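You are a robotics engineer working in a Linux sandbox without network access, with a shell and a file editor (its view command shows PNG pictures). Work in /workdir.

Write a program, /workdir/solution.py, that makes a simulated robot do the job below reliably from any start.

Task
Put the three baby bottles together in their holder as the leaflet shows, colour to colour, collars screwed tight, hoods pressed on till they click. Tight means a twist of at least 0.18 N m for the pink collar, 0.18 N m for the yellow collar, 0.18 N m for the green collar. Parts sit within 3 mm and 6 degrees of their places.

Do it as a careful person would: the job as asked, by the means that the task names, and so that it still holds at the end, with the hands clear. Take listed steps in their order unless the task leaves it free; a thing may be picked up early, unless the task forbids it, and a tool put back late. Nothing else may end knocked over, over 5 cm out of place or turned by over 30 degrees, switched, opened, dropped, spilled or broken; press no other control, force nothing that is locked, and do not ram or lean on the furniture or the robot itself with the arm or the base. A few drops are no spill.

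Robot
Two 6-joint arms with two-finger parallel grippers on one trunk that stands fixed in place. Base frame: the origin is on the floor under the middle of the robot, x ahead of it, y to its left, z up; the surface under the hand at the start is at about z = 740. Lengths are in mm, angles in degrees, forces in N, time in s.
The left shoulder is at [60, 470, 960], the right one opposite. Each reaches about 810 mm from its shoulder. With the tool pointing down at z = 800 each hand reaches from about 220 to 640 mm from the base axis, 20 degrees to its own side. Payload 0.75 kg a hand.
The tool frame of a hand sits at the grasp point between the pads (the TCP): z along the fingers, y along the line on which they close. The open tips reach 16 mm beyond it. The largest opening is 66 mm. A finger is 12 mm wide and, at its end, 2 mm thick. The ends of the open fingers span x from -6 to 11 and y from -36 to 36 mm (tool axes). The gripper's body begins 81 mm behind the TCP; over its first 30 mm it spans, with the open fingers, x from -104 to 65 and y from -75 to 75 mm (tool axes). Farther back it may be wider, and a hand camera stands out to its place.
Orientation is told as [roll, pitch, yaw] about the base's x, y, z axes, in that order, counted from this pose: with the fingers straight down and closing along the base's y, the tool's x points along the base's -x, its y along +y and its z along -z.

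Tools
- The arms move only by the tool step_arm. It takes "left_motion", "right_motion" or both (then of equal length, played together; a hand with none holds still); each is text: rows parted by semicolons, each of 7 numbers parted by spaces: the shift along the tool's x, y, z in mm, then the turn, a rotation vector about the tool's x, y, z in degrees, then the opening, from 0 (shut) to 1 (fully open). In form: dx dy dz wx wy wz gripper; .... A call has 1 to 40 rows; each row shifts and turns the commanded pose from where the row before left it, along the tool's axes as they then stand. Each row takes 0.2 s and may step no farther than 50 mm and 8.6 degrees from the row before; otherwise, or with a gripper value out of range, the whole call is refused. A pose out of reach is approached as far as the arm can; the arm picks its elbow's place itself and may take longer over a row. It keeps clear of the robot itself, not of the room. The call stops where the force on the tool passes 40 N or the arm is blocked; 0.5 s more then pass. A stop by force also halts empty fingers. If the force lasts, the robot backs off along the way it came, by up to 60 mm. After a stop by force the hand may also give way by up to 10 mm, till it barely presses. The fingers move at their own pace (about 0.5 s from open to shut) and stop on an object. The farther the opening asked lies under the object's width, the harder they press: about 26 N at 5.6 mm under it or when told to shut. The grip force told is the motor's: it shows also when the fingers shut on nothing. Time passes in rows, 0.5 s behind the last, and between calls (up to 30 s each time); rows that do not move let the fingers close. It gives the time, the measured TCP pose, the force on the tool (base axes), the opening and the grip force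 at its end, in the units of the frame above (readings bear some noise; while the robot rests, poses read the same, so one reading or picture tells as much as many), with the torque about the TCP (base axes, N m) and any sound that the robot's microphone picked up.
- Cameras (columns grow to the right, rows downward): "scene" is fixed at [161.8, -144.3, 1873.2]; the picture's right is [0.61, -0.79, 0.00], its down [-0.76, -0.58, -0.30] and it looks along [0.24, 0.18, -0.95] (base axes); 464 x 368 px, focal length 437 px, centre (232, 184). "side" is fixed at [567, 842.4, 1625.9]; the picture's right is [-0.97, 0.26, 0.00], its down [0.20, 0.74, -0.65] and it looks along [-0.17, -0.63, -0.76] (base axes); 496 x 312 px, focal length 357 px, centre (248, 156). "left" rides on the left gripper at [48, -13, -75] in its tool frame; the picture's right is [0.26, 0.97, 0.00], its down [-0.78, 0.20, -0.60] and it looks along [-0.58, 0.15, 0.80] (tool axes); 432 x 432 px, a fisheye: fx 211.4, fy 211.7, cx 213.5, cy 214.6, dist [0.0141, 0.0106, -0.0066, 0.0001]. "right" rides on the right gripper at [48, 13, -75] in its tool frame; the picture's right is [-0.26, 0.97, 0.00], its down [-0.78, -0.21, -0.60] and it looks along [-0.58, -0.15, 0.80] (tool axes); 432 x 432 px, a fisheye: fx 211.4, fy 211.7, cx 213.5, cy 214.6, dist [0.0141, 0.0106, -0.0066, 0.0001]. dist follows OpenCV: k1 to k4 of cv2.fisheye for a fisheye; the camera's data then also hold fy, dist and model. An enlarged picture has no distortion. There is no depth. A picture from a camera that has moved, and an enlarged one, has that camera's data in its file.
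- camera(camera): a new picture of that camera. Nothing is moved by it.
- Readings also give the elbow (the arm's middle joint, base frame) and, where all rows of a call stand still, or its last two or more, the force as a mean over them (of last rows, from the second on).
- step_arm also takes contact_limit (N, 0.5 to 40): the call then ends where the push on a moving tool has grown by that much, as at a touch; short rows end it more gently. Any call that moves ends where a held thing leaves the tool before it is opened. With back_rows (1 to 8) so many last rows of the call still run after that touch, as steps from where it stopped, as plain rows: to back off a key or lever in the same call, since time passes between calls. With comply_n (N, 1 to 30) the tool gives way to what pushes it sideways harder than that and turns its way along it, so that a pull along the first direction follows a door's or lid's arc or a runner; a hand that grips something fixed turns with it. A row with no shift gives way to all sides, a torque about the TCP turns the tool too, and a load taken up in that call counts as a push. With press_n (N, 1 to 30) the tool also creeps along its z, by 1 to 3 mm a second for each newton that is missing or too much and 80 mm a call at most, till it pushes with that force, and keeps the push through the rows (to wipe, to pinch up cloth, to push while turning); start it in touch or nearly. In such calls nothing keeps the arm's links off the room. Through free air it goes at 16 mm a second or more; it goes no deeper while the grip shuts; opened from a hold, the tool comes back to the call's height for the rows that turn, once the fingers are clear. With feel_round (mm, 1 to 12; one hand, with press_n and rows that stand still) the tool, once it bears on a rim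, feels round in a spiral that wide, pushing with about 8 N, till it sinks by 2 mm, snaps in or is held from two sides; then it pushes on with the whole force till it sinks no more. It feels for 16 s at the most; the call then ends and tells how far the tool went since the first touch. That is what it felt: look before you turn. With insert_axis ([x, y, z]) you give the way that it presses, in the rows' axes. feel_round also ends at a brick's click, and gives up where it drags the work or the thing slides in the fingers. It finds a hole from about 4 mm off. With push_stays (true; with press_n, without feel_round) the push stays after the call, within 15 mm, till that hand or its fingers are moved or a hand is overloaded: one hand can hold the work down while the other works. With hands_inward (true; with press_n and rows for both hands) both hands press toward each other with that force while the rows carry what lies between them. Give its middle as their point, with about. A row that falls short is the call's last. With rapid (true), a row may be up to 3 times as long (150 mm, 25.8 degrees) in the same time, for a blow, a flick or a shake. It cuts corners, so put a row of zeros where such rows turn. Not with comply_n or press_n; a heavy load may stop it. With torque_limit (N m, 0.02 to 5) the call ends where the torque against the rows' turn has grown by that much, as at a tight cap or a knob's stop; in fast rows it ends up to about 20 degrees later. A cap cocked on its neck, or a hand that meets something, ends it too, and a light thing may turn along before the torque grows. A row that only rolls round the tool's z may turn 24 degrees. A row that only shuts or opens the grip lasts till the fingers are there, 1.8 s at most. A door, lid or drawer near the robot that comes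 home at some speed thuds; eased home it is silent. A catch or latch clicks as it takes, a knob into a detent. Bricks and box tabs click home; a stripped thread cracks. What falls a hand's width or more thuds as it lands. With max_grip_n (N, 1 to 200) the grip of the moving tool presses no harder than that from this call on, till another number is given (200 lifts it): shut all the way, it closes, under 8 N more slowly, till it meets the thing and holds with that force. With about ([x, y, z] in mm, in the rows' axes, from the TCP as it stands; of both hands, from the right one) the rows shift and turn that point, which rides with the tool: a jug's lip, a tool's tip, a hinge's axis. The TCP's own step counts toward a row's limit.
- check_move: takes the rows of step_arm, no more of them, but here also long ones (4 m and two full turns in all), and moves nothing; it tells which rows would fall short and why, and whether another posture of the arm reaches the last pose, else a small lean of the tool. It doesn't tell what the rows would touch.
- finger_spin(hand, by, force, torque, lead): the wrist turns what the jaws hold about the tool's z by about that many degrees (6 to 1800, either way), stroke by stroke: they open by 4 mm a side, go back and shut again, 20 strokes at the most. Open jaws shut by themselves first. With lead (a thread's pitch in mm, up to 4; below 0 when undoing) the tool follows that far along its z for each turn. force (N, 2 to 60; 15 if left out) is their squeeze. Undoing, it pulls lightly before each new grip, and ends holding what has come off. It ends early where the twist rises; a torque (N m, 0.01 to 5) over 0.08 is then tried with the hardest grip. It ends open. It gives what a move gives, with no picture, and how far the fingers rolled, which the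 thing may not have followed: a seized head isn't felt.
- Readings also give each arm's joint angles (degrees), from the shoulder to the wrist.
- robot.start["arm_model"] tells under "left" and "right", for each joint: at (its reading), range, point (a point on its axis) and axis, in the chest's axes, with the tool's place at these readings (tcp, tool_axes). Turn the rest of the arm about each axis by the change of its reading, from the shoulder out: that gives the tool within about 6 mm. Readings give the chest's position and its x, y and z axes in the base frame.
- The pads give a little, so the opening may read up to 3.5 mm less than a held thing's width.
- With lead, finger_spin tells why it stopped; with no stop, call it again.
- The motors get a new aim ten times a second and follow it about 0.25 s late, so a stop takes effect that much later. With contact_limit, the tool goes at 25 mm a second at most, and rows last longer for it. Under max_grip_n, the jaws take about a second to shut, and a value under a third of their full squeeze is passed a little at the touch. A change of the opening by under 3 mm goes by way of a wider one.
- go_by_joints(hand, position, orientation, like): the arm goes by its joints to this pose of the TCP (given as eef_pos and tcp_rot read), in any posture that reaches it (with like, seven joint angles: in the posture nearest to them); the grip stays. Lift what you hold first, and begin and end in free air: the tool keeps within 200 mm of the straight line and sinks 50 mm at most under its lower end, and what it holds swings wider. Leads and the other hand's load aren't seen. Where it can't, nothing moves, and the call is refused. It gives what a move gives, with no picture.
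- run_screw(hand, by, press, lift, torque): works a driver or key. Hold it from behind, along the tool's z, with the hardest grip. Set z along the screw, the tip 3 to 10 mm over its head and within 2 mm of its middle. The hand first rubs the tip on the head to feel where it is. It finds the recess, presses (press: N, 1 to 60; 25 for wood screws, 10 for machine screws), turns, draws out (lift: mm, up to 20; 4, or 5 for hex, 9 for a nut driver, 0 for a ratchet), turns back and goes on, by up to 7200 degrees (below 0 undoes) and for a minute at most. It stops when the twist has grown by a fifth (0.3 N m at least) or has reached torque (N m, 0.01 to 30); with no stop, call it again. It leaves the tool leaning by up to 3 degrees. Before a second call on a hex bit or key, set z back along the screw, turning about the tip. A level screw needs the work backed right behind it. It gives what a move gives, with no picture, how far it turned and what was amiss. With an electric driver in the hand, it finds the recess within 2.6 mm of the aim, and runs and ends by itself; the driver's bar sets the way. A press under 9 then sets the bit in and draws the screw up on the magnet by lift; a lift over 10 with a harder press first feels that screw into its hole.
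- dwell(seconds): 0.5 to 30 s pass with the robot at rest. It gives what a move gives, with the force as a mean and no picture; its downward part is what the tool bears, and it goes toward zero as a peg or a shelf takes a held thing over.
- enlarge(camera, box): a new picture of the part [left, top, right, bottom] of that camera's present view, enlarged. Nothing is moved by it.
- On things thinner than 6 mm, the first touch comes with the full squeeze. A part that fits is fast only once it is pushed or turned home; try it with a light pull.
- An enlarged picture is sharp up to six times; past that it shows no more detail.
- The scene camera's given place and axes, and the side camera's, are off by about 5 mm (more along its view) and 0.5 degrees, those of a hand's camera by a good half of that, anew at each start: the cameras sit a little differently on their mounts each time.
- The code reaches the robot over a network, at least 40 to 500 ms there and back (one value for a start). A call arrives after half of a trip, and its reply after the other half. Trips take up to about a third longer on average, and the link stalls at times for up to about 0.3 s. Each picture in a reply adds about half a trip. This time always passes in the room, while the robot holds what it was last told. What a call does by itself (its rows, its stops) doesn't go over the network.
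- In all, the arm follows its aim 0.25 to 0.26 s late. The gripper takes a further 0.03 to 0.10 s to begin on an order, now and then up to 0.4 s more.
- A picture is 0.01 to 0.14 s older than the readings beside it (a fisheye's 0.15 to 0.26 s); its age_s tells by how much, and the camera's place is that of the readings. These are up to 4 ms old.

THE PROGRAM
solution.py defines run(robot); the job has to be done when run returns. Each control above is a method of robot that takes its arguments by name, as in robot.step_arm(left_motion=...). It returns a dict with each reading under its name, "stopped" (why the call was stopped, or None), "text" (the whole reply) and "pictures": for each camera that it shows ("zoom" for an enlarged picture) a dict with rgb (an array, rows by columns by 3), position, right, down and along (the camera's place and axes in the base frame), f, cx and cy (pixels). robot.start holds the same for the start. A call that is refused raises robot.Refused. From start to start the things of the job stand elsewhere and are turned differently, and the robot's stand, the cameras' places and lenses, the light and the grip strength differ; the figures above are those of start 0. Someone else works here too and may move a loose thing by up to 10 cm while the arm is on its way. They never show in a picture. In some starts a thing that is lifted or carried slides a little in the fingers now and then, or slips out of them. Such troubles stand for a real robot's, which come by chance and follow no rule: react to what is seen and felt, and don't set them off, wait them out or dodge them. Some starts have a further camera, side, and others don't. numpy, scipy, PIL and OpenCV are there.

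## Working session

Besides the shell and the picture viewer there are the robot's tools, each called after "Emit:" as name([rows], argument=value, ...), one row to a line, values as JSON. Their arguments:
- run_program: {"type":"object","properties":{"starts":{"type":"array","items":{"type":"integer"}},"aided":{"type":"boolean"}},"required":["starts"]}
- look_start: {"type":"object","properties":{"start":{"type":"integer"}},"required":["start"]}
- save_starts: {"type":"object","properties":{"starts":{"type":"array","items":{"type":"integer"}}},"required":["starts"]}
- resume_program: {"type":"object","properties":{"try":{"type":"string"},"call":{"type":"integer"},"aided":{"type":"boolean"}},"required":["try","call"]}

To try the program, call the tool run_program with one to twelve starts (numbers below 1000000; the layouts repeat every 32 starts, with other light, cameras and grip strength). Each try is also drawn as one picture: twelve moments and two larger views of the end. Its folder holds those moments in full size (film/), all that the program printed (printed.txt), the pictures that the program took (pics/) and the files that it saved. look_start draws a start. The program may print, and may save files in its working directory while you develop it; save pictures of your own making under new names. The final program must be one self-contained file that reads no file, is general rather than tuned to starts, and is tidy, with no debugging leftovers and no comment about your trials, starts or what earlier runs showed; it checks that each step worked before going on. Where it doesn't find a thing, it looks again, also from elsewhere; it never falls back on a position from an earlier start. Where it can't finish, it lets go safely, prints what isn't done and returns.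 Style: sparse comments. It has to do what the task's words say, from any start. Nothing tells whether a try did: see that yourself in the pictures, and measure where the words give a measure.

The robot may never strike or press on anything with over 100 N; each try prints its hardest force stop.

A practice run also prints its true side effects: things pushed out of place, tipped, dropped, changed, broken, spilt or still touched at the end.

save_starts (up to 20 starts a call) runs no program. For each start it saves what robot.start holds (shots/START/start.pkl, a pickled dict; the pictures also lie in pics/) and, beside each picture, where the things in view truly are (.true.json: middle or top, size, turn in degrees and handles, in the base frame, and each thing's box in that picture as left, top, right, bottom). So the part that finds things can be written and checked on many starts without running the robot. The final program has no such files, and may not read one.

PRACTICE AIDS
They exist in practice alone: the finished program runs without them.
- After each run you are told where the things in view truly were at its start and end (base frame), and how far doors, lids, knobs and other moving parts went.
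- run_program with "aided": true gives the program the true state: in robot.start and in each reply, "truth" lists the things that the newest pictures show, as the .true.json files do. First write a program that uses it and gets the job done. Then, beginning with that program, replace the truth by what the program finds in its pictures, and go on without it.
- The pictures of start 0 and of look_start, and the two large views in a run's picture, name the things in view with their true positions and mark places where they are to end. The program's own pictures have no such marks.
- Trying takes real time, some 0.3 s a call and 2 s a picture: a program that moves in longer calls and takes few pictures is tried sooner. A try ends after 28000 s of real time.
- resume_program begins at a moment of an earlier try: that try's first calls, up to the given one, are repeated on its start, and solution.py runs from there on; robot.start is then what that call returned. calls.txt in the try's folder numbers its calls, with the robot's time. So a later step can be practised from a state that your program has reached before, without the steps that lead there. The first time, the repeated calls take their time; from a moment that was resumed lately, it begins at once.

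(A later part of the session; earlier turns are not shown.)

```bash
cd /workdir && cat src/b_w_find.py src/c_arm.py
```

```text
# ---------------------------------------------------------------- finding things

CELL, TILES = 2.5, 3
AREA = np.stack(np.meshgrid(np.arange(190, 800, CELL), np.arange(-520, 880, CELL), [0.0], indexing='ij'), -1)[:, :, 0]
BAND_HUES = unit(np.array([[0.27, -0.22, -0.05], [0.18, 0.08, -0.26], [-0.15, 0.25, -0.10]]))


def sample(image, uv):
    uv = uv.astype(np.float32)
    return cv2.remap(image, uv[..., 0].copy(), uv[..., 1].copy(), cv2.INTER_LINEAR)


def stitch(whole, tiles):
    """One large picture from enlarged tiles, each brought to the exposure of the whole."""
    rgb = cv2.resize(whole['rgb'], None, fx=TILES, fy=TILES)
    for tile in tiles:
        s = TILES * whole['f'] / tile['f']
        place = np.array([[s, 0, TILES * whole['cx'] - 0.5 - s * (tile['cx'] - 0.5)],
                          [0, s, TILES * whole['cy'] - 0.5 - s * (tile['cy'] - 0.5)]])
        coarse = cv2.warpAffine(rgb, place, tile['rgb'].shape[1::-1], flags=cv2.WARP_INVERSE_MAP)
        shares = np.linspace(2, 98, 25)
        curve = np.interp(np.arange(256), *(np.r_[0, np.percentile(image, shares), 255] for image in (tile['rgb'], coarse)))
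        cv2.warpAffine(curve.astype(np.uint8)[tile['rgb']], place, rgb.shape[1::-1], rgb, borderMode=cv2.BORDER_TRANSPARENT)
    return dict(whole, rgb=rgb, f=TILES * whole['f'], cx=TILES * whole['cx'], cy=TILES * whole['cy'])


def from_above(view, image, z):
    uv = view.project(AREA + UP * z)
    return sample(image, uv) * view.sees(uv)


def disc(radius):
    size = 2 * int(radius / CELL) + 1
    kernel = cv2.getStructuringElement(cv2.MORPH_ELLIPSE, (size, size)).astype(np.float32)
    return kernel / kernel.sum()


def silhouette(view, solids, rim=0):
    mask, around = np.zeros_like(view.blind), heading(np.arange(0, 360, 20))
    for solid in solids:
        circles = [view.project(solid.p + (around * r + UP * z) @ solid.R.T) for r, z in solid.shape.profile]
        for pair in zip(circles, circles[1:]):
            if view.sees(np.vstack(pair)).any():
                cv2.fillConvexPoly(mask, cv2.convexHull(np.round(np.vstack(pair).clip(-999, 9999)).astype(np.int32)), 1)
    return cv2.dilate(mask, np.ones((2 * rim + 1,) * 2, np.uint8)) > 0


def resting_poses(kind, fallen):
    """The turn of a part, and the height of its middle, in each way it can rest on the table."""
    shape = SHAPES[kind]
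    if not fallen:
        return [(np.eye(3), shape.height / 2)]
    poses = []
    for lean in {'vent': (75, 162), 'teat': (111,), 'hood': (90, 180), 'collar': (90, 180), 'bottle': (90,)}[kind]:
        r, z = shape.profile.T
        height = np.max(r * np.sin(np.radians(lean)) + (shape.height / 2 - z) * np.cos(np.radians(lean)))
        poses += [(rot_z(a) @ rot_y(lean), height) for a in (range(0, 360, 20) if lean % 180 else (0,))]
    return poses


def slide(view, tinted, solid, reach=20.0):
    """Shift solid on the table to where its outline best parts the tint from the rest; gives that contrast."""
    X, uv, n = view.outline(solid, [])
    if len(X) < 12:
        return 0.0
    steps = np.arange(-reach, reach + 1, 2.5)
    shifts = np.array(list(itertools.product(steps, steps, [0.0])))
    moved = view.project(solid.middle + shifts)[:, None] - view.project(solid.middle) + uv
    depth = max(1.2, 2.5 / view.pixel_size(solid.middle))
    inner, outer = sample(tinted, moved - depth * n), sample(tinted, moved + depth * n)
    contrast = ((inner - outer) / (inner + outer + 0.15)).mean(1)
    solid.p = solid.p + shifts[contrast.argmax()]
    return contrast.max()


def fullness(view, solid):
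    """Near 1 where the solid's top is as open or as closed as its kind should be."""
    if solid.kind not in ('hood', 'collar') or solid.axis[2] < 0.8:
        return 1.0
    around, top = heading(np.arange(0, 360, 30)), solid.p + solid.axis * (solid.shape.height - 1)
    middle, rim = (np.percentile(sample(view.rgb, view.project(top + r * around)[None])[0].max(1), share)
                   for r, share in ((8, 25), (18.5, 60)))
    closed = ramp(middle / (rim + 0.01), 0.4, 0.7)
    return 0.3 + 0.7 * (closed if solid.kind == 'hood' else 1 - closed)


def candidates(view, kind, colour, known, fallen=False, level=TABLE):
    """Solids of this kind that the picture may show apart from the known ones, with their scores, best first."""
    shape = SHAPES[kind]
    model = Solid(kind, colour, np.zeros(3))
    light = view.rgb.max(2) ** (2 if kind == 'bottle' else 1)
    tinted = likeness(view.rgb, model.tint) * light * ~silhouette(view, known, 1) * (view.blind == 0)
    poses = resting_poses(kind, fallen)
    plan = from_above(view, tinted, level + (poses[0][1] if fallen else 0.7 * shape.height))
    blobs = cv2.filter2D(plan, -1, disc(shape.radius)) - cv2.filter2D(plan, -1, disc(2 * shape.radius))
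    peaks = np.argwhere((blobs > 0.025) & (blobs == ndimage.maximum_filter(blobs, int(2 * shape.radius / CELL))))
    found = []
    for i, j in sorted(peaks, key=lambda k: -blobs[tuple(k)])[:6 if fallen else 24]:
        guesses = [model.at(AREA[i, j] + UP * (level + z) - R[:, 2] * shape.height / 2, R) for R, z in poses]
        contrasts = [slide(view, tinted, guess, 30 if fallen else 20) for guess in guesses]
        for k in np.argsort(contrasts)[::-1][:3]:
            if contrasts[k] > 0.12:
                solid, support = fit([view], guesses[k], known, [4, 4, 0.5], [1, 1, 10] if fallen else 0, (4, 3, 2, 2))
                found.append((support * np.sqrt(max(slide(view, tinted, solid, 0), 0)) * fullness(view, solid), solid))
    return sorted(found, key=lambda item: -item[0])


def apart(a, b):
    return norm(a.middle - b.middle) > 0.85 * (a.shape.radius + b.shape.radius)


def find_holder(view, known):
    """The three rings, as a row."""
    rings = [candidates(view, 'ring', colour, known)[:3] for colour in COLOURS]
    best = 0.0, []
    for row in itertools.product(*rings):
        a, b, c = sorted((ring.p for _, ring in row), key=lambda p: norm(p - sum(ring.p for _, ring in row) / 3))
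        if abs(norm(b - c) - 2 * RING_PITCH) < 12 and norm((b + c) / 2 - a) < 8:
            best = max(best, (sum(score for score, _ in row), [ring for _, ring in row]), key=lambda item: item[0])
    return best[1]


def find_parts(view, wanted, known, fallen=False, least=0.4):
    """Solids for as many of the wanted (kind, colour) pairs as the picture shows."""
    wanted, found = list(wanted), []
    offers = [(score * (0.8 if lying else 1), solid) for key in sorted(set(wanted), key=str)
              for lying in {False, fallen} for score, solid in candidates(view, *key, known, lying)]
    for score, solid in sorted(offers, key=lambda item: -item[0]):
        if score > least and (solid.kind, solid.colour) in wanted and all(apart(solid, other) for other in found + known):
            wanted.remove((solid.kind, solid.colour))
            found.append(solid)
    return found


def band_votes(view, bottle, others):
    """How much the bottle's band looks like each colour, set against the white wall below it."""
    eye = (view.p - bottle.p) @ bottle.R
    around = heading(bearing(eye) + np.arange(-45, 46, 5)) * bottle.shape.radius
    band, wall = (bottle.p + (around + UP * z) @ bottle.R.T for z in (68.5, 52))
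    clear = view.sees(view.project(band)) & view.sees(view.project(wall))
    for other in others:
        if other is not bottle:
            clear &= ~other.hides(band, view.p) & ~other.hides(wall, view.p)
    band, wall = (sample(view.rgb, view.project(X)[None])[0] for X in (band, wall))
    hue = band / (band.sum(1, keepdims=True) + 0.05) - wall / (wall.sum(1, keepdims=True) + 0.05)
    hue = (hue - hue.mean(1, keepdims=True))[clear & (wall.sum(1) > 0.5)]
    return (ramp(norm(hue), 0.02, 0.15)[:, None] * ramp(unit(hue) @ BAND_HUES.T, 0.6, 0.95)).sum(0) / len(around)


# ---------------------------------------------------------------- arms

UPPER_ARM, FOREARM, HAND, CRANK = 305.9, 300.0, 200.0, 11.31
JOINT_LO = np.array([-150, -95, 24, -100, 10, -168])
JOINT_HI = np.array([150, 70.5, 168, 100, 120, 168])
STIFFNESS = np.array([0.75, 4.63, 3.96, 1.36, 0.65, 0.18])  # N m per degree
ROW_STEP = np.array([4.5, 4.5, 5, 8, 7, 8])
OPEN = 66.0
TIP_X, TIP_Z = 3.2, 15.3
CAMERA_PLAY = np.array([0.35, 0.35, 0.35, 0.08, 0.08, 0.08])


class Trouble(Exception):
    """A step did not work."""


class Dropped(Trouble):
    """A part has left the fingers."""


class Changed(Exception):
    """Things aren't as a step was planned for."""


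def finger_edges(width):
    """Outline rows of both fingertips in the tool frame."""
    rows = []
    for a, b, normal, count in (((7, 0, 15), (-0.7, 0, 15), (0, -1, 1), 6),
                                ((-2.3, 0, 12), (-10.1, 0, -25), (-1, -1, 0), 12),
                                ((8.6, 2.7, 12), (13.4, 12.8, -12), (1, 0, 1), 12)):
        points = np.linspace(a, b, count) + [0, width / 2, 0]
        rows.append(np.c_[points, np.tile(np.r_[np.subtract(b, a), normal], (count, 1))])
    rows = np.vstack(rows)
    return np.vstack([rows, rows * np.tile([1, -1, 1], 3)])


# z, least x, greatest x and thickness along a finger
FINGER = np.array([(15.3, -1.7, 8, 1.5), (5, -3.8, 10, 6), (-8, -6.5, 12.7, 11.5), (-22, -9.5, 15.5, 17),
                   (-40, -13, 21, 25), (-55, -16, 32, 36), (-78, -16, 32, 36)])


def hand_points(width):
    """Points on the fingers, the gripper's body, its camera, its motor and the wrist, in the tool frame."""
    slices = np.vstack([FINGER, (FINGER[1:] + FINGER[:-1]) / 2])
    points = [(x, side * (width / 2 + t), z) for z, lo, hi, thick in slices
              for x in (lo, (lo + hi) / 2, hi) for t in (0, thick) for side in (1, -1)]
    points += itertools.product(range(-30, 31, 15), range(-75, 76, 15), (-81,))
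    points += itertools.product((45, 55, 65), range(-30, 31, 12), (-70,))
    points += itertools.product(range(-104, -40, 15), range(-26, 27, 13), (-93,))
    points += itertools.product((-104, -35, 35, 65), (-30, 0, 30), (-112, -130))
    points += itertools.product((-40, 0, 40), (-40, 0, 40), (-160, -200))
    return np.array(points, float)


class Arm:
    """One arm: its kinematics, its calibration against the cameras, and motion that allows for joint friction."""

    def __init__(self, robot, side, estimate):
        self.robot, self.side, self.estimate = robot, side, estimate
        self.sign = 1 if side == 'left' else -1
        self.shoulder = np.round(np.add(robot.start['arm_model'][side]['point'][1], robot.start['chest position']), -1)
        # joint offsets, sag, base shift and lean, camera shift and turn
        sigma = [1.2, 0.8, 0.8, 3, 2, 3.5] + [0.3, 0.3, 0.2] + [5, 5, 3, 0.3, 0.3] + [3, 3, 3, 0.25, 0.25, 0.25]
        self.index = estimate.add(0, sigma)
        self.grip, self.held, self.heard, self.knows_fingers = 1.0, None, '', False
        self.read(robot.start)
        self.planned = self.centre = self.command = self.q
        self.slack, self.push = np.zeros(6), None
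        picture = View(robot.start['pictures'][side])
        self.mount = np.array([48, -12.5 * self.sign, -75]), self.forward(self.q)[1].T @ picture.R

    # kinematics as the motors read them

    def chain(self, q):
        """Joint axes, points on them, and the tool's pose."""
        base = rot_z(q[0])
        fore = base @ rot_y(q[1] + q[2])
        wrist = fore @ rot_z(q[3]) @ rot_y(q[4])
        elbow = self.shoulder + UPPER_ARM * (base @ rot_y(q[1] + CRANK))[:, 2]
        centre = elbow + FOREARM * fore[:, 2]
        axes = np.array([UP, base[:, 1], base[:, 1], fore[:, 2], wrist[:, 1], wrist[:, 2]])
        points = np.array([self.shoulder, self.shoulder, elbow, centre, centre, centre])
        return axes, points, centre + HAND * wrist[:, 2], wrist @ rot_z(q[5])

    def forward(self, q):
        return self.chain(q)[2:]

    def inverse(self, p, R):
        w = p - HAND * R[..., 2] - self.shoulder
        reach, lean = norm(w), angle(unit(w), UP)
        bend = np.arccos(np.clip((reach ** 2 - UPPER_ARM ** 2 - FOREARM ** 2) / (2 * UPPER_ARM * FOREARM), -1, 1))
        upper = lean - np.degrees(np.arctan2(FOREARM * np.sin(bend), UPPER_ARM + FOREARM * np.cos(bend)))
        fore = upper + np.degrees(bend)
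        M = np.swapaxes(rot_z(bearing(w)) @ rot_y(fore), -1, -2) @ R
        wrist = np.arctan2(M[..., 1, 2], M[..., 0, 2]), np.arccos(M[..., 2, 2]), np.arctan2(M[..., 2, 1], -M[..., 2, 0])
        return np.stack([bearing(w), upper - CRANK, fore - upper + CRANK, *np.degrees(wrist)], -1)

    # kinematics as they truly are

    @staticmethod
    def loads(q):
        upper, fore, hand = np.sin(np.radians([q[..., 1] + CRANK, q[..., 1] + q[..., 2], q[..., 1] + q[..., 2] + q[..., 4]]))
        return np.stack([upper + 0.6 * fore + 0.2 * hand, fore + 0.3 * hand, hand], -1)

    def joint_error(self, q, k):
        error = np.zeros_like(q) + k[:6]
        error[..., [1, 2, 4]] += k[6:9] * self.loads(q)
        return error

    def pose_at(self, q, k=None):
        k = self.estimate.x[self.index] if k is None else k
        p, R = self.forward(q + self.joint_error(q, k))
        lean = turn([k[12], k[13], 0])
        return self.shoulder + k[9:12] + lean @ (p - self.shoulder), lean @ R

    def pose(self):
        return self.pose_at(self.q)

    def joints_for(self, p, R):
        k = self.estimate.x[self.index]
        lean = turn([k[12], k[13], 0])
        q = self.inverse(self.shoulder + (p - self.shoulder - k[9:12]) @ lean, lean.T @ R)
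        return q - self.joint_error(q, k)

    def margin(self, p, R):
        """Degrees left to the nearest joint limit; below zero where the pose is out of reach."""
        q = self.joints_for(p, R)
        return np.minimum(q - JOINT_LO, JOINT_HI - q).min(-1)

    def camera(self, k):
        """The camera's pose, and how it shifts and turns with each calibration entry."""
        p, R = self.pose_at(self.q, k)
        eye = p + R @ (self.mount[0] + k[14:17])
        axes, points, _, _ = self.chain(self.q + self.joint_error(self.q, k))
        joints = np.c_[np.radians(np.cross(axes, eye - points)), axes]
        level, none = np.eye(3)[:2], np.zeros((3, 3))
        ways = np.vstack([joints, joints[[1, 2, 4]] * self.loads(self.q)[:, None], np.c_[np.eye(3), none],
                          np.c_[np.radians(np.cross(level, eye - self.shoulder)), level], np.c_[R.T, none], np.c_[none, R.T]])
        return eye, R @ turn(k[17:20]) @ self.mount[1], ways.T

    def doubt(self):
        """Degrees by which the camera's direction is uncertain."""
        ways = self.camera(self.estimate.x[self.index])[2][3:]
        return np.sqrt(np.trace(ways @ self.estimate.P[np.ix_(self.index, self.index)] @ ways.T))

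    def levers(self, q, point):
        """Millimetres that a point of the tool moves per radian of each joint."""
        axes, points, p, R = self.chain(q + self.joint_error(q, self.estimate.x[self.index]))
        return np.cross(axes, p + R @ point - points)

    def cover(self, view):
        """Mark the pixels that this hand's own fingers hide."""
        p, R = self.pose()
        for side, pair in itertools.product((1, -1), zip(FINGER, FINGER[1:])):
            corners = [(x, side * (self.width / 2 + t), z) for z, lo, hi, thick in pair for x in (lo, hi) for t in (0, thick)]
            hull = cv2.convexHull(np.round(view.project(p + np.array(corners) @ R.T)).astype(np.int32))
            cv2.fillConvexPoly(view.blind, hull, 1)
        view.blind[int(view.c[1] + 0.8 * view.f[1]):] = 1
        view.blind = cv2.dilate(view.blind, np.ones((5, 5), np.uint8))

    def load(self):
        """The held part where it is now."""
        p, R = self.pose()
        return self.held.at(p + R @ self.hold[0], R @ self.hold[1])

    def set_hold(self, solid):
        p, R = self.pose()
        self.hold = R.T @ (solid.p - p), R.T @ solid.R

    # motion

    def read(self, reply):
        R = Rotation.from_euler('xyz', reply[self.side + '_tcp_rot'], degrees=True).as_matrix() @ DOWN
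        self.q = self.inverse(np.array(reply[self.side + '_eef_pos']), R)
        self.width = reply[self.side + '_width']
        self.force = np.array(reply.get(self.side + '_mean force', reply[self.side + '_contact_force']))
        self.torque = np.array(reply[self.side + '_torque'])
        self.heard += str(reply.get('heard', ''))
        return reply

    def aim(self, q, slack, push=0.0):
        """The command under which the joints rest at q and push down; slack is the way each last moved."""
        reach = UPPER_ARM * np.sin(np.radians(q[1] + CRANK)) + FOREARM * np.sin(np.radians(q[1] + q[2]))
        sag = np.array([0, 0.21 - 0.00275 * reach, -0.47, 0, 0, 0])
        friction = np.array([0.08, 0.05 + 0.0017 * reach, 0.35, 0.1, 0.19, 0.1])
        bend = -self.levers(q, UP * 12)[:, 2] * push / 1000 / STIFFNESS if push else 0
        return q + sag + slack * friction + bend

    def send(self, rows, **options):
        text = ';'.join(' '.join('%.3f' % v for v in row) for row in rows)
        stopped = self.read(self.robot.step_arm(**{self.side + '_motion': text}, **options))['stopped']
        if stopped:
            self.planned, self.push = self.q, None
        # the joints wander round a centre, so after a short move only part of a miss is lasting
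        lasting = 0.55 + 0.4 * ramp(np.abs(self.planned - self.centre), 0.5, 6) if self.push is None else 1.0
        self.centre = self.planned + lasting * (self.q - self.planned)
        if self.held and self.grip == 0 and self.width < 0.6 * 2 * GRIPS[self.held.kind].radius:
            part, self.held = self.held, None
            part.state = 'lost'
            raise Dropped('the %s slipped out of the fingers' % part)
        return stopped

    def follow(self, path, push=None, rest=0, **options):
        """Run along joint positions, one a row, in free air or pushing down (N); gives the reason of a stop."""
        if self.push is None:
            self.planned, self.command = self.centre, self.aim(self.centre, self.slack)
        rows, pushes = [], np.zeros(len(path)) + (0 if push is None else push)
        self.push = None if push is None else pushes[-1]
        for q, force in zip(path, pushes):
            self.slack = np.where(np.abs(q - self.planned) > 0.02, np.sign(q - self.planned), self.slack)
            self.slack[1:3] = 1 if force else self.slack[1:3]
            p, R = self.forward(self.command)
            self.planned, self.command = q, self.aim(q, self.slack, force)
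            p1, R1 = self.forward(self.command)
            parts = int(max(norm(p1 - p) / 49, norm(turn_of(R.T @ R1)) / 8.5)) + 1
            part = turn_of(R.T @ R1) / parts
            rows += [[*((R @ turn(part * i)).T @ (p1 - p) / parts), *part, self.grip] for i in range(parts)]
        rows += [[0, 0, 0, 0, 0, 0, self.grip]] * rest
        for i in range(0, len(rows), 40):
            stopped = self.send(rows[i:i + 40], **options)
            if stopped:
                return stopped
        return None

    def move(self, path, **options):
        stopped = self.follow(path, **options)
        if stopped:
            raise Trouble('the %s arm was stopped: %s' % (self.side, stopped))

    def press(self, force, rows=4):
        """Push straight down from where the tool is."""
        self.planned = self.q
        if self.push is not None:
            self.slack[1:3] = 0
        return self.follow([self.q] * rows, np.linspace(self.push or 0, force, rows + 1)[1:], rest=3 * (force > 0))

    def ease_off(self):
        if self.push is not None:
            self.press(0)

    def line(self, p, R, pace=25.0, start=None):
        """Joint positions along a straight line of the true tool."""
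        p0, R0 = start or self.pose()
        swing = turn_of(R @ R0.T)
        s = eased(int(1.4 * max(norm(p - p0) / pace, norm(swing) / 7)) + 1)
        return list(self.joints_for(p0 + s * (p - p0), turn(s * swing) @ R0))

    def shifted(self, offset, pace=25.0):
        p, R = self.pose()
        return self.line(p + offset, R, pace)

    @staticmethod
    def swing(q0, q1):
        return list(q0 + eased(int(1.4 * np.max(np.abs(q1 - q0) / ROW_STEP)) + 1) * (q1 - q0))

    def settle(self, p, R, point, within):
        """Creep until a point of the tool is where the pose puts it; small steps are left to the freer joints."""
        for attempt in range(5):
            p1, R1 = self.pose_at(self.centre)
            off, askew = p + R @ point - p1 - R1 @ point, norm(turn_of(R @ R1.T))
            if attempt == 4 or (norm(off * [1, 1, 0.6]) < within and askew < 1.5):
                note('settled', attempt, off, round(askew, 1))  #DBG
                return
            if attempt and norm(off) > 6:
                raise Trouble('the %s hand is blocked' % self.side)
            if norm(off) > 3 or askew >= 1.5:
                self.move(self.line(p, R, 6))
                continue
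            J = np.radians(self.levers(self.q, point))
            spread = J * np.array([1, 1, 0, 2, 4, 0])[:, None]
            step = spread @ np.linalg.solve(J.T @ spread + np.eye(3), off)
            self.move([self.centre + step * (np.abs(step) * norm(J) > 0.25)])

    def clicked(self):
        return 'snap' in self.heard or 'click' in self.heard

        self.grip = float(np.clip(opening / OPEN, 0, 1))
        self.planned = self.centre if self.push is None else self.planned
        self.send([[0, 0, 0, 0, 0, 0, self.grip]])
```

```bash
cd /workdir && cat src/d_world.py src/e_plan.py
```

```text
# ---------------------------------------------------------------- what stands where

# Ways in which a part may have moved between the pads: along the tool's x and z, and round its y.
SLIDES = ((0, 0, 0), (4, 0, 0), (-4, 0, 0), (0, 6, 0), (0, -6, 0), (0, 0, 10), (0, 0, -10), (0, 0, 20), (0, 0, -20))


class Part(Solid):
    """A solid whose place is part of the estimate; it is lost, loose, held or fitted."""

    def __init__(self, estimate, kind, colour=None):
        self.estimate, self.index = estimate, estimate.add(0, [1, 1, 1])
        super().__init__(kind, colour, np.zeros(3))
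        self.state, self.votes, self.missed, self.failures, self.examined = 'lost', np.zeros(3), 0, 0, False
        self.to_turn = 0.0

    @property
    def p(self):
        return self.estimate.x[self.index]

    @p.setter
    def p(self, value):
        self.estimate.x[self.index] = value

    def put(self, solid, sigma, state='loose'):
        self.R, self.state = solid.R, state
        self.estimate.reset(self.index, solid.p, sigma)

    def __str__(self):
        return ' '.join(filter(None, (self.colour, self.kind)))


class FixedCamera:
    def __init__(self, picture, estimate):
        view = View(picture)
        self.p, self.R = view.p, view.R
        self.index = estimate.add(0, [6, 6, 9, 0.5, 0.5, 0.5])

    def camera(self, k):
        return self.p + k[:3], turn(k[3:]) @ self.R, np.eye(6)

    def doubt(self):
        return 0.5


def cell_of(X):
    return tuple(np.clip((X[..., k] - AREA[0, 0, k]) / CELL + 0.5, 0, AREA.shape[k] - 1).astype(int) for k in (0, 1))


def widened(height, radius):
    return cv2.dilate(height, (disc(radius) > 0).astype(np.uint8))


class Clutter:
    """Unknown things on the table: the columns in front of which most pictures show no bare wood."""
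    LEVELS = np.array([5, 16, 35, 55, 70, 100, 150, 220, 330])

    def __init__(self):
        self.points = AREA[::2, ::2] + UP * (TABLE + self.LEVELS[:-1, None, None, None])
        self.covered, self.seen = np.zeros((2, *self.points.shape[:3]), np.float32)

    def add(self, view, known, plate):
        bare = likeness(cv2.blur(view.rgb, (3, 3)), 'wood')
        free = ((view.blind == 0) & ~silhouette(view, known + plate, 2)).astype(np.float32)
        for k, points in enumerate(self.points):
            uv = view.project(points)
            weight = sample(free, uv) * view.sees(uv) * ramp(view.pixel_size(points), 3.5, 1.5)
            self.covered[k] += weight * (1 - sample(bare, uv))
            self.seen[k] += weight
        for solid in known + plate:
            if solid.p[2] < TABLE + 5:
                self.covered[:, norm((self.points[0] - solid.middle)[..., :2]) < solid.shape.radius + 8] = 0

    def height(self):
        filled = [cv2.morphologyEx(cv2.medianBlur(level.astype(np.uint8), 3), cv2.MORPH_CLOSE, np.ones((7, 7), np.uint8))
                  for level in self.covered > 0.75 * self.seen + 0.05]
        count = np.cumprod(filled, 0).sum(0)
        height = (TABLE + self.LEVELS[count] * (count > 0)).astype(np.float32)
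        return cv2.resize(height, AREA.shape[1::-1], interpolation=cv2.INTER_NEAREST)


class Ground:
    """Heights of all that stands on the table, for a hand that comes from above."""

    def __init__(self, solids, clutter):
        height = np.full(AREA.shape[:2], TABLE, np.float32)
        for solid in solids:
            X = solid.skin()
            np.maximum.at(height, cell_of(X), X[:, 2])
        self.tight, self.near, self.wide = (widened(height, radius) for radius in (2.5, 8, 22))
        self.clutter, self.near_clutter = clutter, widened(clutter, 12)

    @staticmethod
    def depth(height, X):
        """How far the lowest of each set of points lies under the heights."""
        return (height[cell_of(X)] - X[..., 2]).max(-1)

    def cost(self, X):
        tight, near, wide, clutter, near_clutter = (
            self.depth(height, X) for height in (self.tight, self.near, self.wide, self.clutter, self.near_clutter))
        return (100 * ramp(tight, -1.5, 2) + 4 * ramp(near, -2, 6) + ramp(wide, -2, 15)
                + 36 * ramp(clutter, 0, 90) + 6 * ramp(near_clutter, 0, 60))


class World:
    def __init__(self, robot):
        self.robot, self.estimate, self.clutter = robot, Filter(), Clutter()
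        self.arms = [Arm(robot, side, self.estimate) for side in ('left', 'right')]
        self.scene = FixedCamera(robot.start['pictures']['scene'], self.estimate)
        self.stacks = [[Part(self.estimate, 'ring', colour)] for colour in COLOURS]
        self.parts = [stack[0] for stack in self.stacks]
        self.parts += [Part(self.estimate, kind, colour if kind in ('collar', 'hood') else None)
                       for kind in ORDER for colour in COLOURS]

    def having(self, *states):
        return [part for part in self.parts if part.state in states]

    def standing(self):
        return self.having('loose', 'fitted')

    def plate(self):
        """The holder's base, as discs along its length and at its corners."""
        rings = [stack[0].p * [1, 1, 0] + UP * TABLE for stack in self.stacks if stack[0].state == 'fitted']
        if not rings:
            return []
        centre, along = np.mean(rings, 0), unit(max((a - b for a in rings for b in rings), key=norm))
        return [Solid('plate', None, centre + along * a + np.cross(UP, along) * b) for a in np.linspace(-115, 115, 9) for b in (-28, 28)]

    def ground(self, without=(), added=()):
        solids = [part for part in self.standing() if part not in without]
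        return Ground(solids + self.plate() + list(added), self.clutter.height())

    def finished(self):
        """The bottles as they will stand in the end."""
        return [Solid(kind, None, stack[0].p + UP * SEATS[kind].height) for stack in self.stacks for kind in ('bottle', 'hood')]

    def loosen(self, parts, together, each=0.0):
        """Admit that these parts may have been pushed sideways."""
        if parts:
            level = np.eye(3)[:2]
            ways = np.vstack([np.tile(level * together, len(parts)), block_diag(*[level * each] * len(parts))])
            self.estimate.loosen(np.concatenate([part.index for part in parts]), ways)

    def place_view(self, view, source):
        view.p, view.R, _ = source.camera(self.estimate.x[source.index])

    def find_fingers(self, arm, view):
        """Calibrate the camera's place on the gripper by the fingertips in its picture."""
        estimate, index = self.estimate, arm.index[14:20]
        before, information = estimate.x.copy(), np.linalg.inv(estimate.P)
        for reach in (14, 10, 7, 5, 3, 2, 2):
            self.place_view(view, arm)
            p, R = arm.pose()
            rows = (finger_edges(arm.width).reshape(-1, 3) @ R.T).reshape(-1, 9) + np.r_[p, np.zeros(6)]
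            X, uv, n = view.contour(rows)
            offset, strength, slope = view.edges(X, uv, n, 'black', reach)
            J = np.zeros((len(X), len(before)))
            J[:, index] = -np.c_[slope @ R, np.radians(np.cross(X - view.p, slope)) @ R]
            x, H, misfit = robust_step(J, offset, strength * 0.5, information, information @ (before - estimate.x), reach)
            estimate.x += x
        support = np.mean(strength * (np.abs(misfit) < 1.2))
        note('fingers', arm.side, round(support, 2), np.round(estimate.x[index], 2))  #DBG
        if support > 0.55:
            estimate.P = np.linalg.inv(H)
        else:
            estimate.x[:] = before
        return support > 0.55

    def rough_turn(self, view, parts):
        """The turn of the camera that best lays the coloured parts over their colours."""
        spots = {'ring': (31, 37), 'collar': (19, 24), 'hood': (15, 35), 'vent': (13, 62)}
        best = np.zeros(3)
        around = heading(np.arange(0, 360, 45))
        marks = [(part.tint, part.p + (around * spots[part.kind][0] + UP * spots[part.kind][1]) @ part.R.T)
                 for part in parts if part.kind in spots]
        maps = {tint: cv2.GaussianBlur(likeness(view.rgb, tint), (0, 0), 2) for tint, _ in marks}
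        for step, count in ((1.5, 6), (0.5, 3)):
            turns = best + step * np.array(list(itertools.product(range(-count, count + 1), repeat=3)))
            back, score = turn(-turns), -0.01 * norm(turns) ** 2
            for tint, X in marks:
                uv = view.project(np.einsum('kij,nj->kni', back, X - view.p) + view.p).astype(np.float32)
                score = score + cv2.remap(maps[tint], uv[..., 0].copy(), uv[..., 1].copy(), cv2.INTER_LINEAR).sum(1)
            best = turns[np.argmax(score)]
        return best

    def adjust(self, view, source, parts, others, reaches, first_turn):
        """Fit the estimate to the parts' edges in one picture; gives the information and each part's support."""
        estimate, size = self.estimate, len(self.estimate.x)
        before = estimate.x.copy()
        information = np.zeros((size + 6 + len(parts),) * 2)
        information[:size, :size] = np.linalg.inv(estimate.P)
        extra = np.arange(size, len(information))
        play = CAMERA_PLAY if isinstance(source, Arm) else CAMERA_PLAY / 4
        information[extra, extra] = 1 / np.r_[play, np.full(len(parts), 0.3)] ** 2
        wobble = np.r_[np.zeros(3), first_turn]
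        for reach in reaches:
            eye, R, ways = source.camera(estimate.x[source.index])
            view.p, view.R = eye + wobble[:3], turn(wobble[3:]) @ R
            blocks, owners = [], []
            for i, part in enumerate(parts):
                X, uv, n = view.outline(part, others)
                if len(X) >= 12:
                    offset, strength, slope = view.edges(X, uv, n, part.tint, reach, view.is_smooth(part))
                    J = np.zeros((len(X), len(information)))
                    J[:, size:size + 6] = -np.c_[slope, np.radians(np.cross(X - view.p, slope))]
                    J[:, source.index] = J[:, size:size + 6] @ ways
                    J[:, part.index], J[:, size + 6 + i] = slope, 1
                    blocks.append(np.c_[J, offset, strength, strength * point_weight(len(X))])
                    owners += [i] * len(X)
            if not blocks:
                return None, {}
            rows, owners = np.vstack(blocks), np.array(owners)
            pull = information @ np.r_[before - estimate.x, -wobble, np.zeros(len(parts))]
            x, H, misfit = robust_step(rows[:, :-3], rows[:, -3], rows[:, -1], information, pull, reach)
            estimate.x += x[:size]
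            wobble += x[size:size + 6]
        eye, R, _ = source.camera(estimate.x[source.index])
        view.p, view.R = eye + wobble[:3], turn(wobble[3:]) @ R
        on_edge = rows[:, -2] * (np.abs(misfit) < 1.2)
        return H, {parts[i]: on_edge[owners == i].mean() for i in set(owners)}

    def observe(self, view, source, hiding=()):
        """Update the estimate from one picture, and note in it how well it bears out each part."""
        estimate, doubt = self.estimate, source.doubt()
        self.place_view(view, source)
        others = self.standing() + list(hiding)
        parts = [part for part in self.standing() if view.pixel_size(part.middle) < 3.6]
        first_turn = self.rough_turn(view, parts) if doubt > 1.2 else np.zeros(3)
        reaches = (9, 7, 5, 3, 2, 2) if doubt > 0.4 else (6, 4, 2, 2)
        before, view.placed, view.support = estimate.x.copy(), doubt < 0.6, {}
        for _ in range(3):
            H, support = self.adjust(view, source, parts, others, reaches, first_turn)
            view.support.update(support)
            parts = [part for part in support if support[part] > 0.4]
            if len(parts) == len(support) and len(parts) >= (4 if doubt > 1.2 else 1):
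                estimate.P, view.placed = np.linalg.inv(H)[:len(before), :len(before)], True
                break
            estimate.x[:] = before
        else:
            self.place_view(view, source)
        note('seen', round(doubt, 2), view.placed, ' '.join('%s%s:%d' % ((k.colour or ' ')[0], k.kind[0], v * 100) for k, v in view.support.items()))  #DBG

    def in_plain_view(self, view, part, hiding):
        if view.pixel_size(part.middle) > 1.5:
            return False
        whole = part.shape.outline((view.p - part.p) @ part.R, max(1.2, 2.5 * view.pixel_size(part.middle)))
        return len(view.outline(part, self.standing() + hiding)[0]) > 0.6 * len(whole)

    def search(self, view, source, hiding=(), fallen=False, least=0.42):
        """Look for the lost parts in a picture."""
        lost = [part for part in self.having('lost') if part.kind != 'ring']
        found = find_parts(view, [(part.kind, part.colour) for part in lost], self.standing() + list(hiding), fallen, least)
        for solid in found:
            part = min((part for part in self.having('lost') if (part.kind, part.colour) == (solid.kind, solid.colour)),
                       key=lambda part: norm(part.p - solid.p))
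            part.put(solid, [12, 12, 3 if solid.lean > 20 else 0.8])
            part.votes, part.examined, part.shunned = np.zeros(3), solid.lean < 20, ()
            note('found', part, part.p, round(part.lean))  #DBG
        if found:
            self.observe(view, source, hiding)

    def digest(self, view, source, hiding):
        self.observe(view, source, hiding)
        if not view.placed:
            return
        missed = [part for part in self.having('loose') if view.support.get(part, 1) < 0.25 and self.in_plain_view(view, part, hiding)]
        for part in missed:
            note('missed', part, part.p, part.missed)  #DBG
            part.state, part.missed = 'lost', part.missed + 1
        self.search(view, source, hiding)
        for part in self.parts:
            if part in missed and part.missed < 2:
                part.state = 'loose'
            if view.support.get(part, 0) > 0.4:
                part.missed = 0
        self.clutter.add(view, self.standing() + hiding, self.plate())
        for part in self.having('loose'):
            if part.kind == 'bottle' and view.support.get(part, 0) > 0.4:
                part.votes += band_votes(view, part, self.standing() + hiding)

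    def find_held(self, arm, view):
        """See how the held part lies in the fingers; it may have slid or swung between the pads."""
        last, R, others = arm.load(), arm.pose()[1], self.standing()
        options = dict(pivot=GRIPS[last.kind].height, frame=R)
        pivot = last.p + last.axis * options['pivot']
        best, support = fit([view], last, others, [1.5, 0.5, 1], [0.7, 1, 0.7], (6, 4, 2, 2), **options)
        needed, firm = support + 0.04, (best, support)
        for x, z, swing in SLIDES:
            T = turn(R[:, 1] * swing)
            guess = last.at(pivot + T @ (last.p - pivot) + R @ [x, 0, z], T @ last.R)
            slid, better = fit([view], guess, others, [4, 0.7, 4], [1.5, 6, 1.5], (10, 7, 5, 3, 2, 2), **options)
            worth = better - 0.004 * norm(slid.p - last.p) - 0.002 * angle(slid.axis, last.axis)
            if worth > needed:
                best, support, needed = slid, better, worth
        note('held %.2f %.2f' % (firm[1], support), firm[0].p - last.p, turn_of(align(last.axis, firm[0].axis)), best.p - firm[0].p, turn_of(align(firm[0].axis, best.axis)))  #DBG
        if support > 0.3:
            arm.set_hold(best)
        return arm.load()

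    def look(self, arm):
        view = View(self.robot.camera(camera=arm.side)['pictures'][arm.side])
        arm.knows_fingers = arm.knows_fingers or (not arm.held and self.find_fingers(arm, view))
        self.place_view(view, arm)
        arm.cover(view)
        self.digest(view, arm, [self.find_held(arm, view)] if arm.held else [])
        sketch(view, self.standing() + ([arm.load()] if arm.held else []), arm.side)  #DBG
        return view

    def look_from_above(self):
        """Take in the whole table with the scene camera."""
        whole = self.robot.camera(camera='scene')['pictures']['scene']
        rows, columns = (np.linspace(0, size, TILES + 1).astype(int).tolist() for size in whole['rgb'].shape[:2])
        boxes = [[columns[j], rows[i], columns[j + 1], rows[i + 1]] for i in range(TILES) for j in range(TILES)]
        view = View(stitch(whole, [self.robot.enlarge(camera='scene', box=box)['pictures']['zoom'] for box in boxes]))
        hiding = [arm.load() for arm in self.arms if arm.held]
        self.observe(view, self.scene, hiding)
        self.follow_holder(view, self.scene)
        for part in self.having('loose'):
            if view.support.get(part, 1) < 0.3:
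                part.state = 'lost'
        self.search(view, self.scene, hiding, fallen=True, least=0.3)
        sketch(view, self.standing(), 'scene', 1)  #DBG
        return view

    def follow_holder(self, view, source):
        """Find the holder if it isn't where it was thought to be, and take its bottles along."""
        if all(stack[0].state == 'fitted' and view.support.get(stack[0], 1) > 0.3 for stack in self.stacks):
            return
        for stack, ring in zip(self.stacks, find_holder(view, self.having('loose'))):
            shift = (ring.p - stack[0].p) * [1, 1, 0]
            for part in stack:
                part.put(ring if part is stack[0] else part.at(part.p + shift), [1, 1, 0.4], 'fitted')
            self.loosen(stack, 12)
        self.observe(view, source)


# ---------------------------------------------------------------- planning

TILTS = np.array([0, 6, 12, 18, 24, 30, 36, 41, 46, 51, 56, 62, -25, -37, -45, -53, -62])
HEADINGS = np.arange(0, 360, 12)
IMPOSSIBLE = 60.0
Move = namedtuple('Move', 'cost arm tilt spot')


def tool(tilt, way):
    """The tool's turn with the fingers leaning by tilt toward the heading way, the camera behind them."""
    return rot_z(way) @ rot_y(-np.asarray(tilt, float)) @ DOWN


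def pad(kind):
    """The point of the tool that goes to a part's grip."""
    return np.array([TIP_X, 0, TIP_Z - GRIPS[kind].depth])


def tilt_in_hand(arm):
    """Which of the tilts brings the held part nearest to upright."""
    return np.argmax(tool(TILTS, 0)[:, 2] @ arm.hold[1][:, 2])


def toe(kind, tilt):
    """How much higher a leaning hand grips, so that its fingertips' corners stay off a teat's flange."""
    return 4 * abs(np.sin(np.radians(tilt))) * (kind == 'teat')


def opening(kind):
    return min(OPEN, 2 * GRIPS[kind].radius + 18)


def grip_point(solid):
    return solid.p + solid.axis * GRIPS[solid.kind].height


def strain(arm, p, R):
    """How awkward poses are for the arm."""
    q = arm.joints_for(p, R)
    margin = np.minimum(q - JOINT_LO, JOINT_HI - q).min(-1)
    return (100 * (margin < 1) + 3 * ramp(margin, 14, 1) ** 2 + (q[..., 3] / 50) ** 2 + 0.6 * (q[..., 5] / 120) ** 2
            + 1.5 * ramp(q[..., 2], 65, 30) + (angle(R[..., 2], -UP) / 24) ** 2)


def grasps(arm, solid, ground, lift):
    """Tool turns for holding solid, by tilt and heading, and their costs; the hand must be free to rise by lift."""
    frame = solid.R
    if solid.lean > 20:
        frame = rot_z(bearing(solid.axis)) @ rot_y(solid.lean)
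    R = frame @ tool(TILTS[:, None], HEADINGS)
    p = grip_point(solid) - R @ pad(solid.kind)
    cost = np.maximum(strain(arm, p, R), strain(arm, p + UP * lift, R)) + 1.5 * (TILTS[:, None] < 0)
    cost += 100 * (np.abs(R[..., 2, 1]) > 0.1 + np.sin(np.radians(solid.lean)) * (solid.lean < 20))
    for failed in solid.shunned:
        cost += 15 * ramp(np.sum(R * failed, (-1, -2)), 2.8, 3)
    fit_for = cost < IMPOSSIBLE
    cost[fit_for] += ground.cost(p[fit_for, None] + hand_points(opening(solid.kind)) @ np.swapaxes(R[fit_for], -1, -2))
    return R, cost


def approach_height(solid):
    """How far over its grasp the hand stands clear of a part."""
    return max(solid.skin(3)[:, 2].max() + 18, TABLE + 60) - grip_point(solid)[2] + GRIPS[solid.kind].depth


def seated(part, stack):
    """The part as it is to sit on the stack."""
    return Solid(part.kind, part.colour, np.r_[centre_of(stack), TABLE + SEATS[part.kind].height])


def centre_of(stack):
    return np.mean([part.p[:2] for part in stack[{1: 0, 2: 1, 3: 1, 4: 1, 5: 4}[len(stack)]:]], 0)


def column(world, part):
    """The part and all that is under it."""
    return [other for other in world.standing() if norm(other.p[:2] - part.p[:2]) < 15]


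class Planner:
    """Chooses arms and tilts; a part keeps its tilt in the hand, so taking and putting it share one."""

    def __init__(self, world):
        self.world, self.known = world, {}

    def by_tilt(self, solid, lift, ground):
        return np.array([grasps(arm, solid, ground, lift)[1].min(1) for arm in self.world.arms])

    def taking(self, part):
        if part not in self.known:
            self.known[part] = self.by_tilt(part, 15, self.world.ground(column(self.world, part)))
        return self.known[part]

    def putting(self, part, stack):
        key = part.kind, stack[0]
            cost = self.by_tilt(seated(part, stack), SEATS[part.kind].clear + 6, self.world.ground(stack))
            self.known[key] = cost + 100 * (TILTS < 0)

    def best(self, cost, spot=None):
        side, tilt = np.unravel_index(cost.argmin(), cost.shape)
        return Move(cost[side, tilt], self.world.arms[side], tilt, spot)

    def direct(self, part, stack):
        return self.best(self.taking(part) + self.putting(part, stack))

    def spots(self, part):
        """Free places on the table, those nearest to both shoulders first, with the costs of holding the part there."""
        ground = self.world.ground([part], self.world.finished())
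        free = widened(np.maximum(ground.tight, ground.clutter), part.shape.radius + 22) < TABLE + 1
        places = AREA[::10, ::10][free[::10, ::10] & (AREA[::10, ::10, 0] > 270)] + UP * TABLE
        far = np.max([norm(places - arm.shoulder) for arm in self.world.arms], 0)
        for place in places[np.argsort(far)[:20]]:
            solid = Solid(part.kind, part.colour, place)
            yield solid, self.by_tilt(solid, 15, ground)

    def aside(self, part):
        """The move that brings a part to a free place."""
        moves = [self.best(self.taking(part) + cost, solid) for solid, cost in self.spots(part)]
        return min(moves, key=lambda move: move.cost, default=Move(np.inf, None, None, None))

    def shut_in_later(self):
        """The loose parts that will be hard to get at once the bottles stand in the holder, and those in their way."""
        loose = self.world.having('loose')
        for part in loose:
            earlier = [other for other in loose if ORDER.index(other.kind) < ORDER.index(part.kind)]
            if part.kind != 'bottle' and min(norm(part.p - stack[0].p) for stack in self.world.stacks) < 260:
                later = self.by_tilt(part, 15, self.world.ground(earlier + [part], self.world.finished())).min()
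                if later > 20:
                    yield from self.in_the_way(part)
                if later > self.taking(part).min() + 10:
                    yield part

    def in_the_way(self, part):
        """The loose parts without which this one would be much easier to get at."""
        for other in self.world.having('loose'):
            if self.taking(part).min() > 20 and other is not part and norm(other.p - part.p) < 200:
                if self.by_tilt(part, 15, self.world.ground([part, other])).min() < self.taking(part).min() - 15:
                    yield other

    def next_move(self, part, stack):
        """The move onto the stack, or first to a place on the table from where that goes better."""
        move = self.direct(part, stack)
        detour = 12 if part.kind == 'vent' else 2.5
        if move.cost > self.taking(part).min() + self.putting(part, stack).min() + detour:
            for solid, cost in self.spots(part):
                first = self.best(self.taking(part) + cost, solid)
                total = first.cost + (cost + self.putting(part, stack)).min() + detour
                if total < move.cost:
                    move = first._replace(cost=total)
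        return move


def raised(arm, p, R, z):
    """The pose lifted to the height z, and leaning outward as far as the arm's reach then needs."""
    p = np.r_[p[:2], max(z, p[2])]
    across = heading(bearing(p - arm.shoulder) - 90)
    leans = turn(across * np.array([0, 4, 8, 12, 17, 22, 28, 35, 45, -10, -20])[:, None]) @ R
    margins = arm.margin(p, leans)
    return p, leans[np.argmax(np.minimum(margins, 4))]


def route(arm, p, R, ground):
    """Joint positions that lead up, over all that stands in between, and down to a pose."""
    start = arm.pose()
    points = hand_points(arm.width)
    if arm.held:
        points = np.vstack([points, (arm.load().skin(25) - start[0]) @ start[1]])
    for z in np.arange(min(start[0][2], p[2]), 1100, 15):
        first, last = raised(arm, *start, z), raised(arm, p, R, z)
        across = arm.swing(arm.joints_for(*first), arm.joints_for(*last))
        X = np.array([at + points @ turned.T for at, turned in map(arm.pose_at, across)])
        if ground.depth(ground.wide, X).max() < -12 and X[..., 2].min() > TABLE + 75:
            break
    up = arm.line(*first) if norm(first[0] - start[0]) > 1 else []
    down = arm.line(p, R, start=last) if norm(last[0] - p) > 1 else []
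    return up + across + down
```

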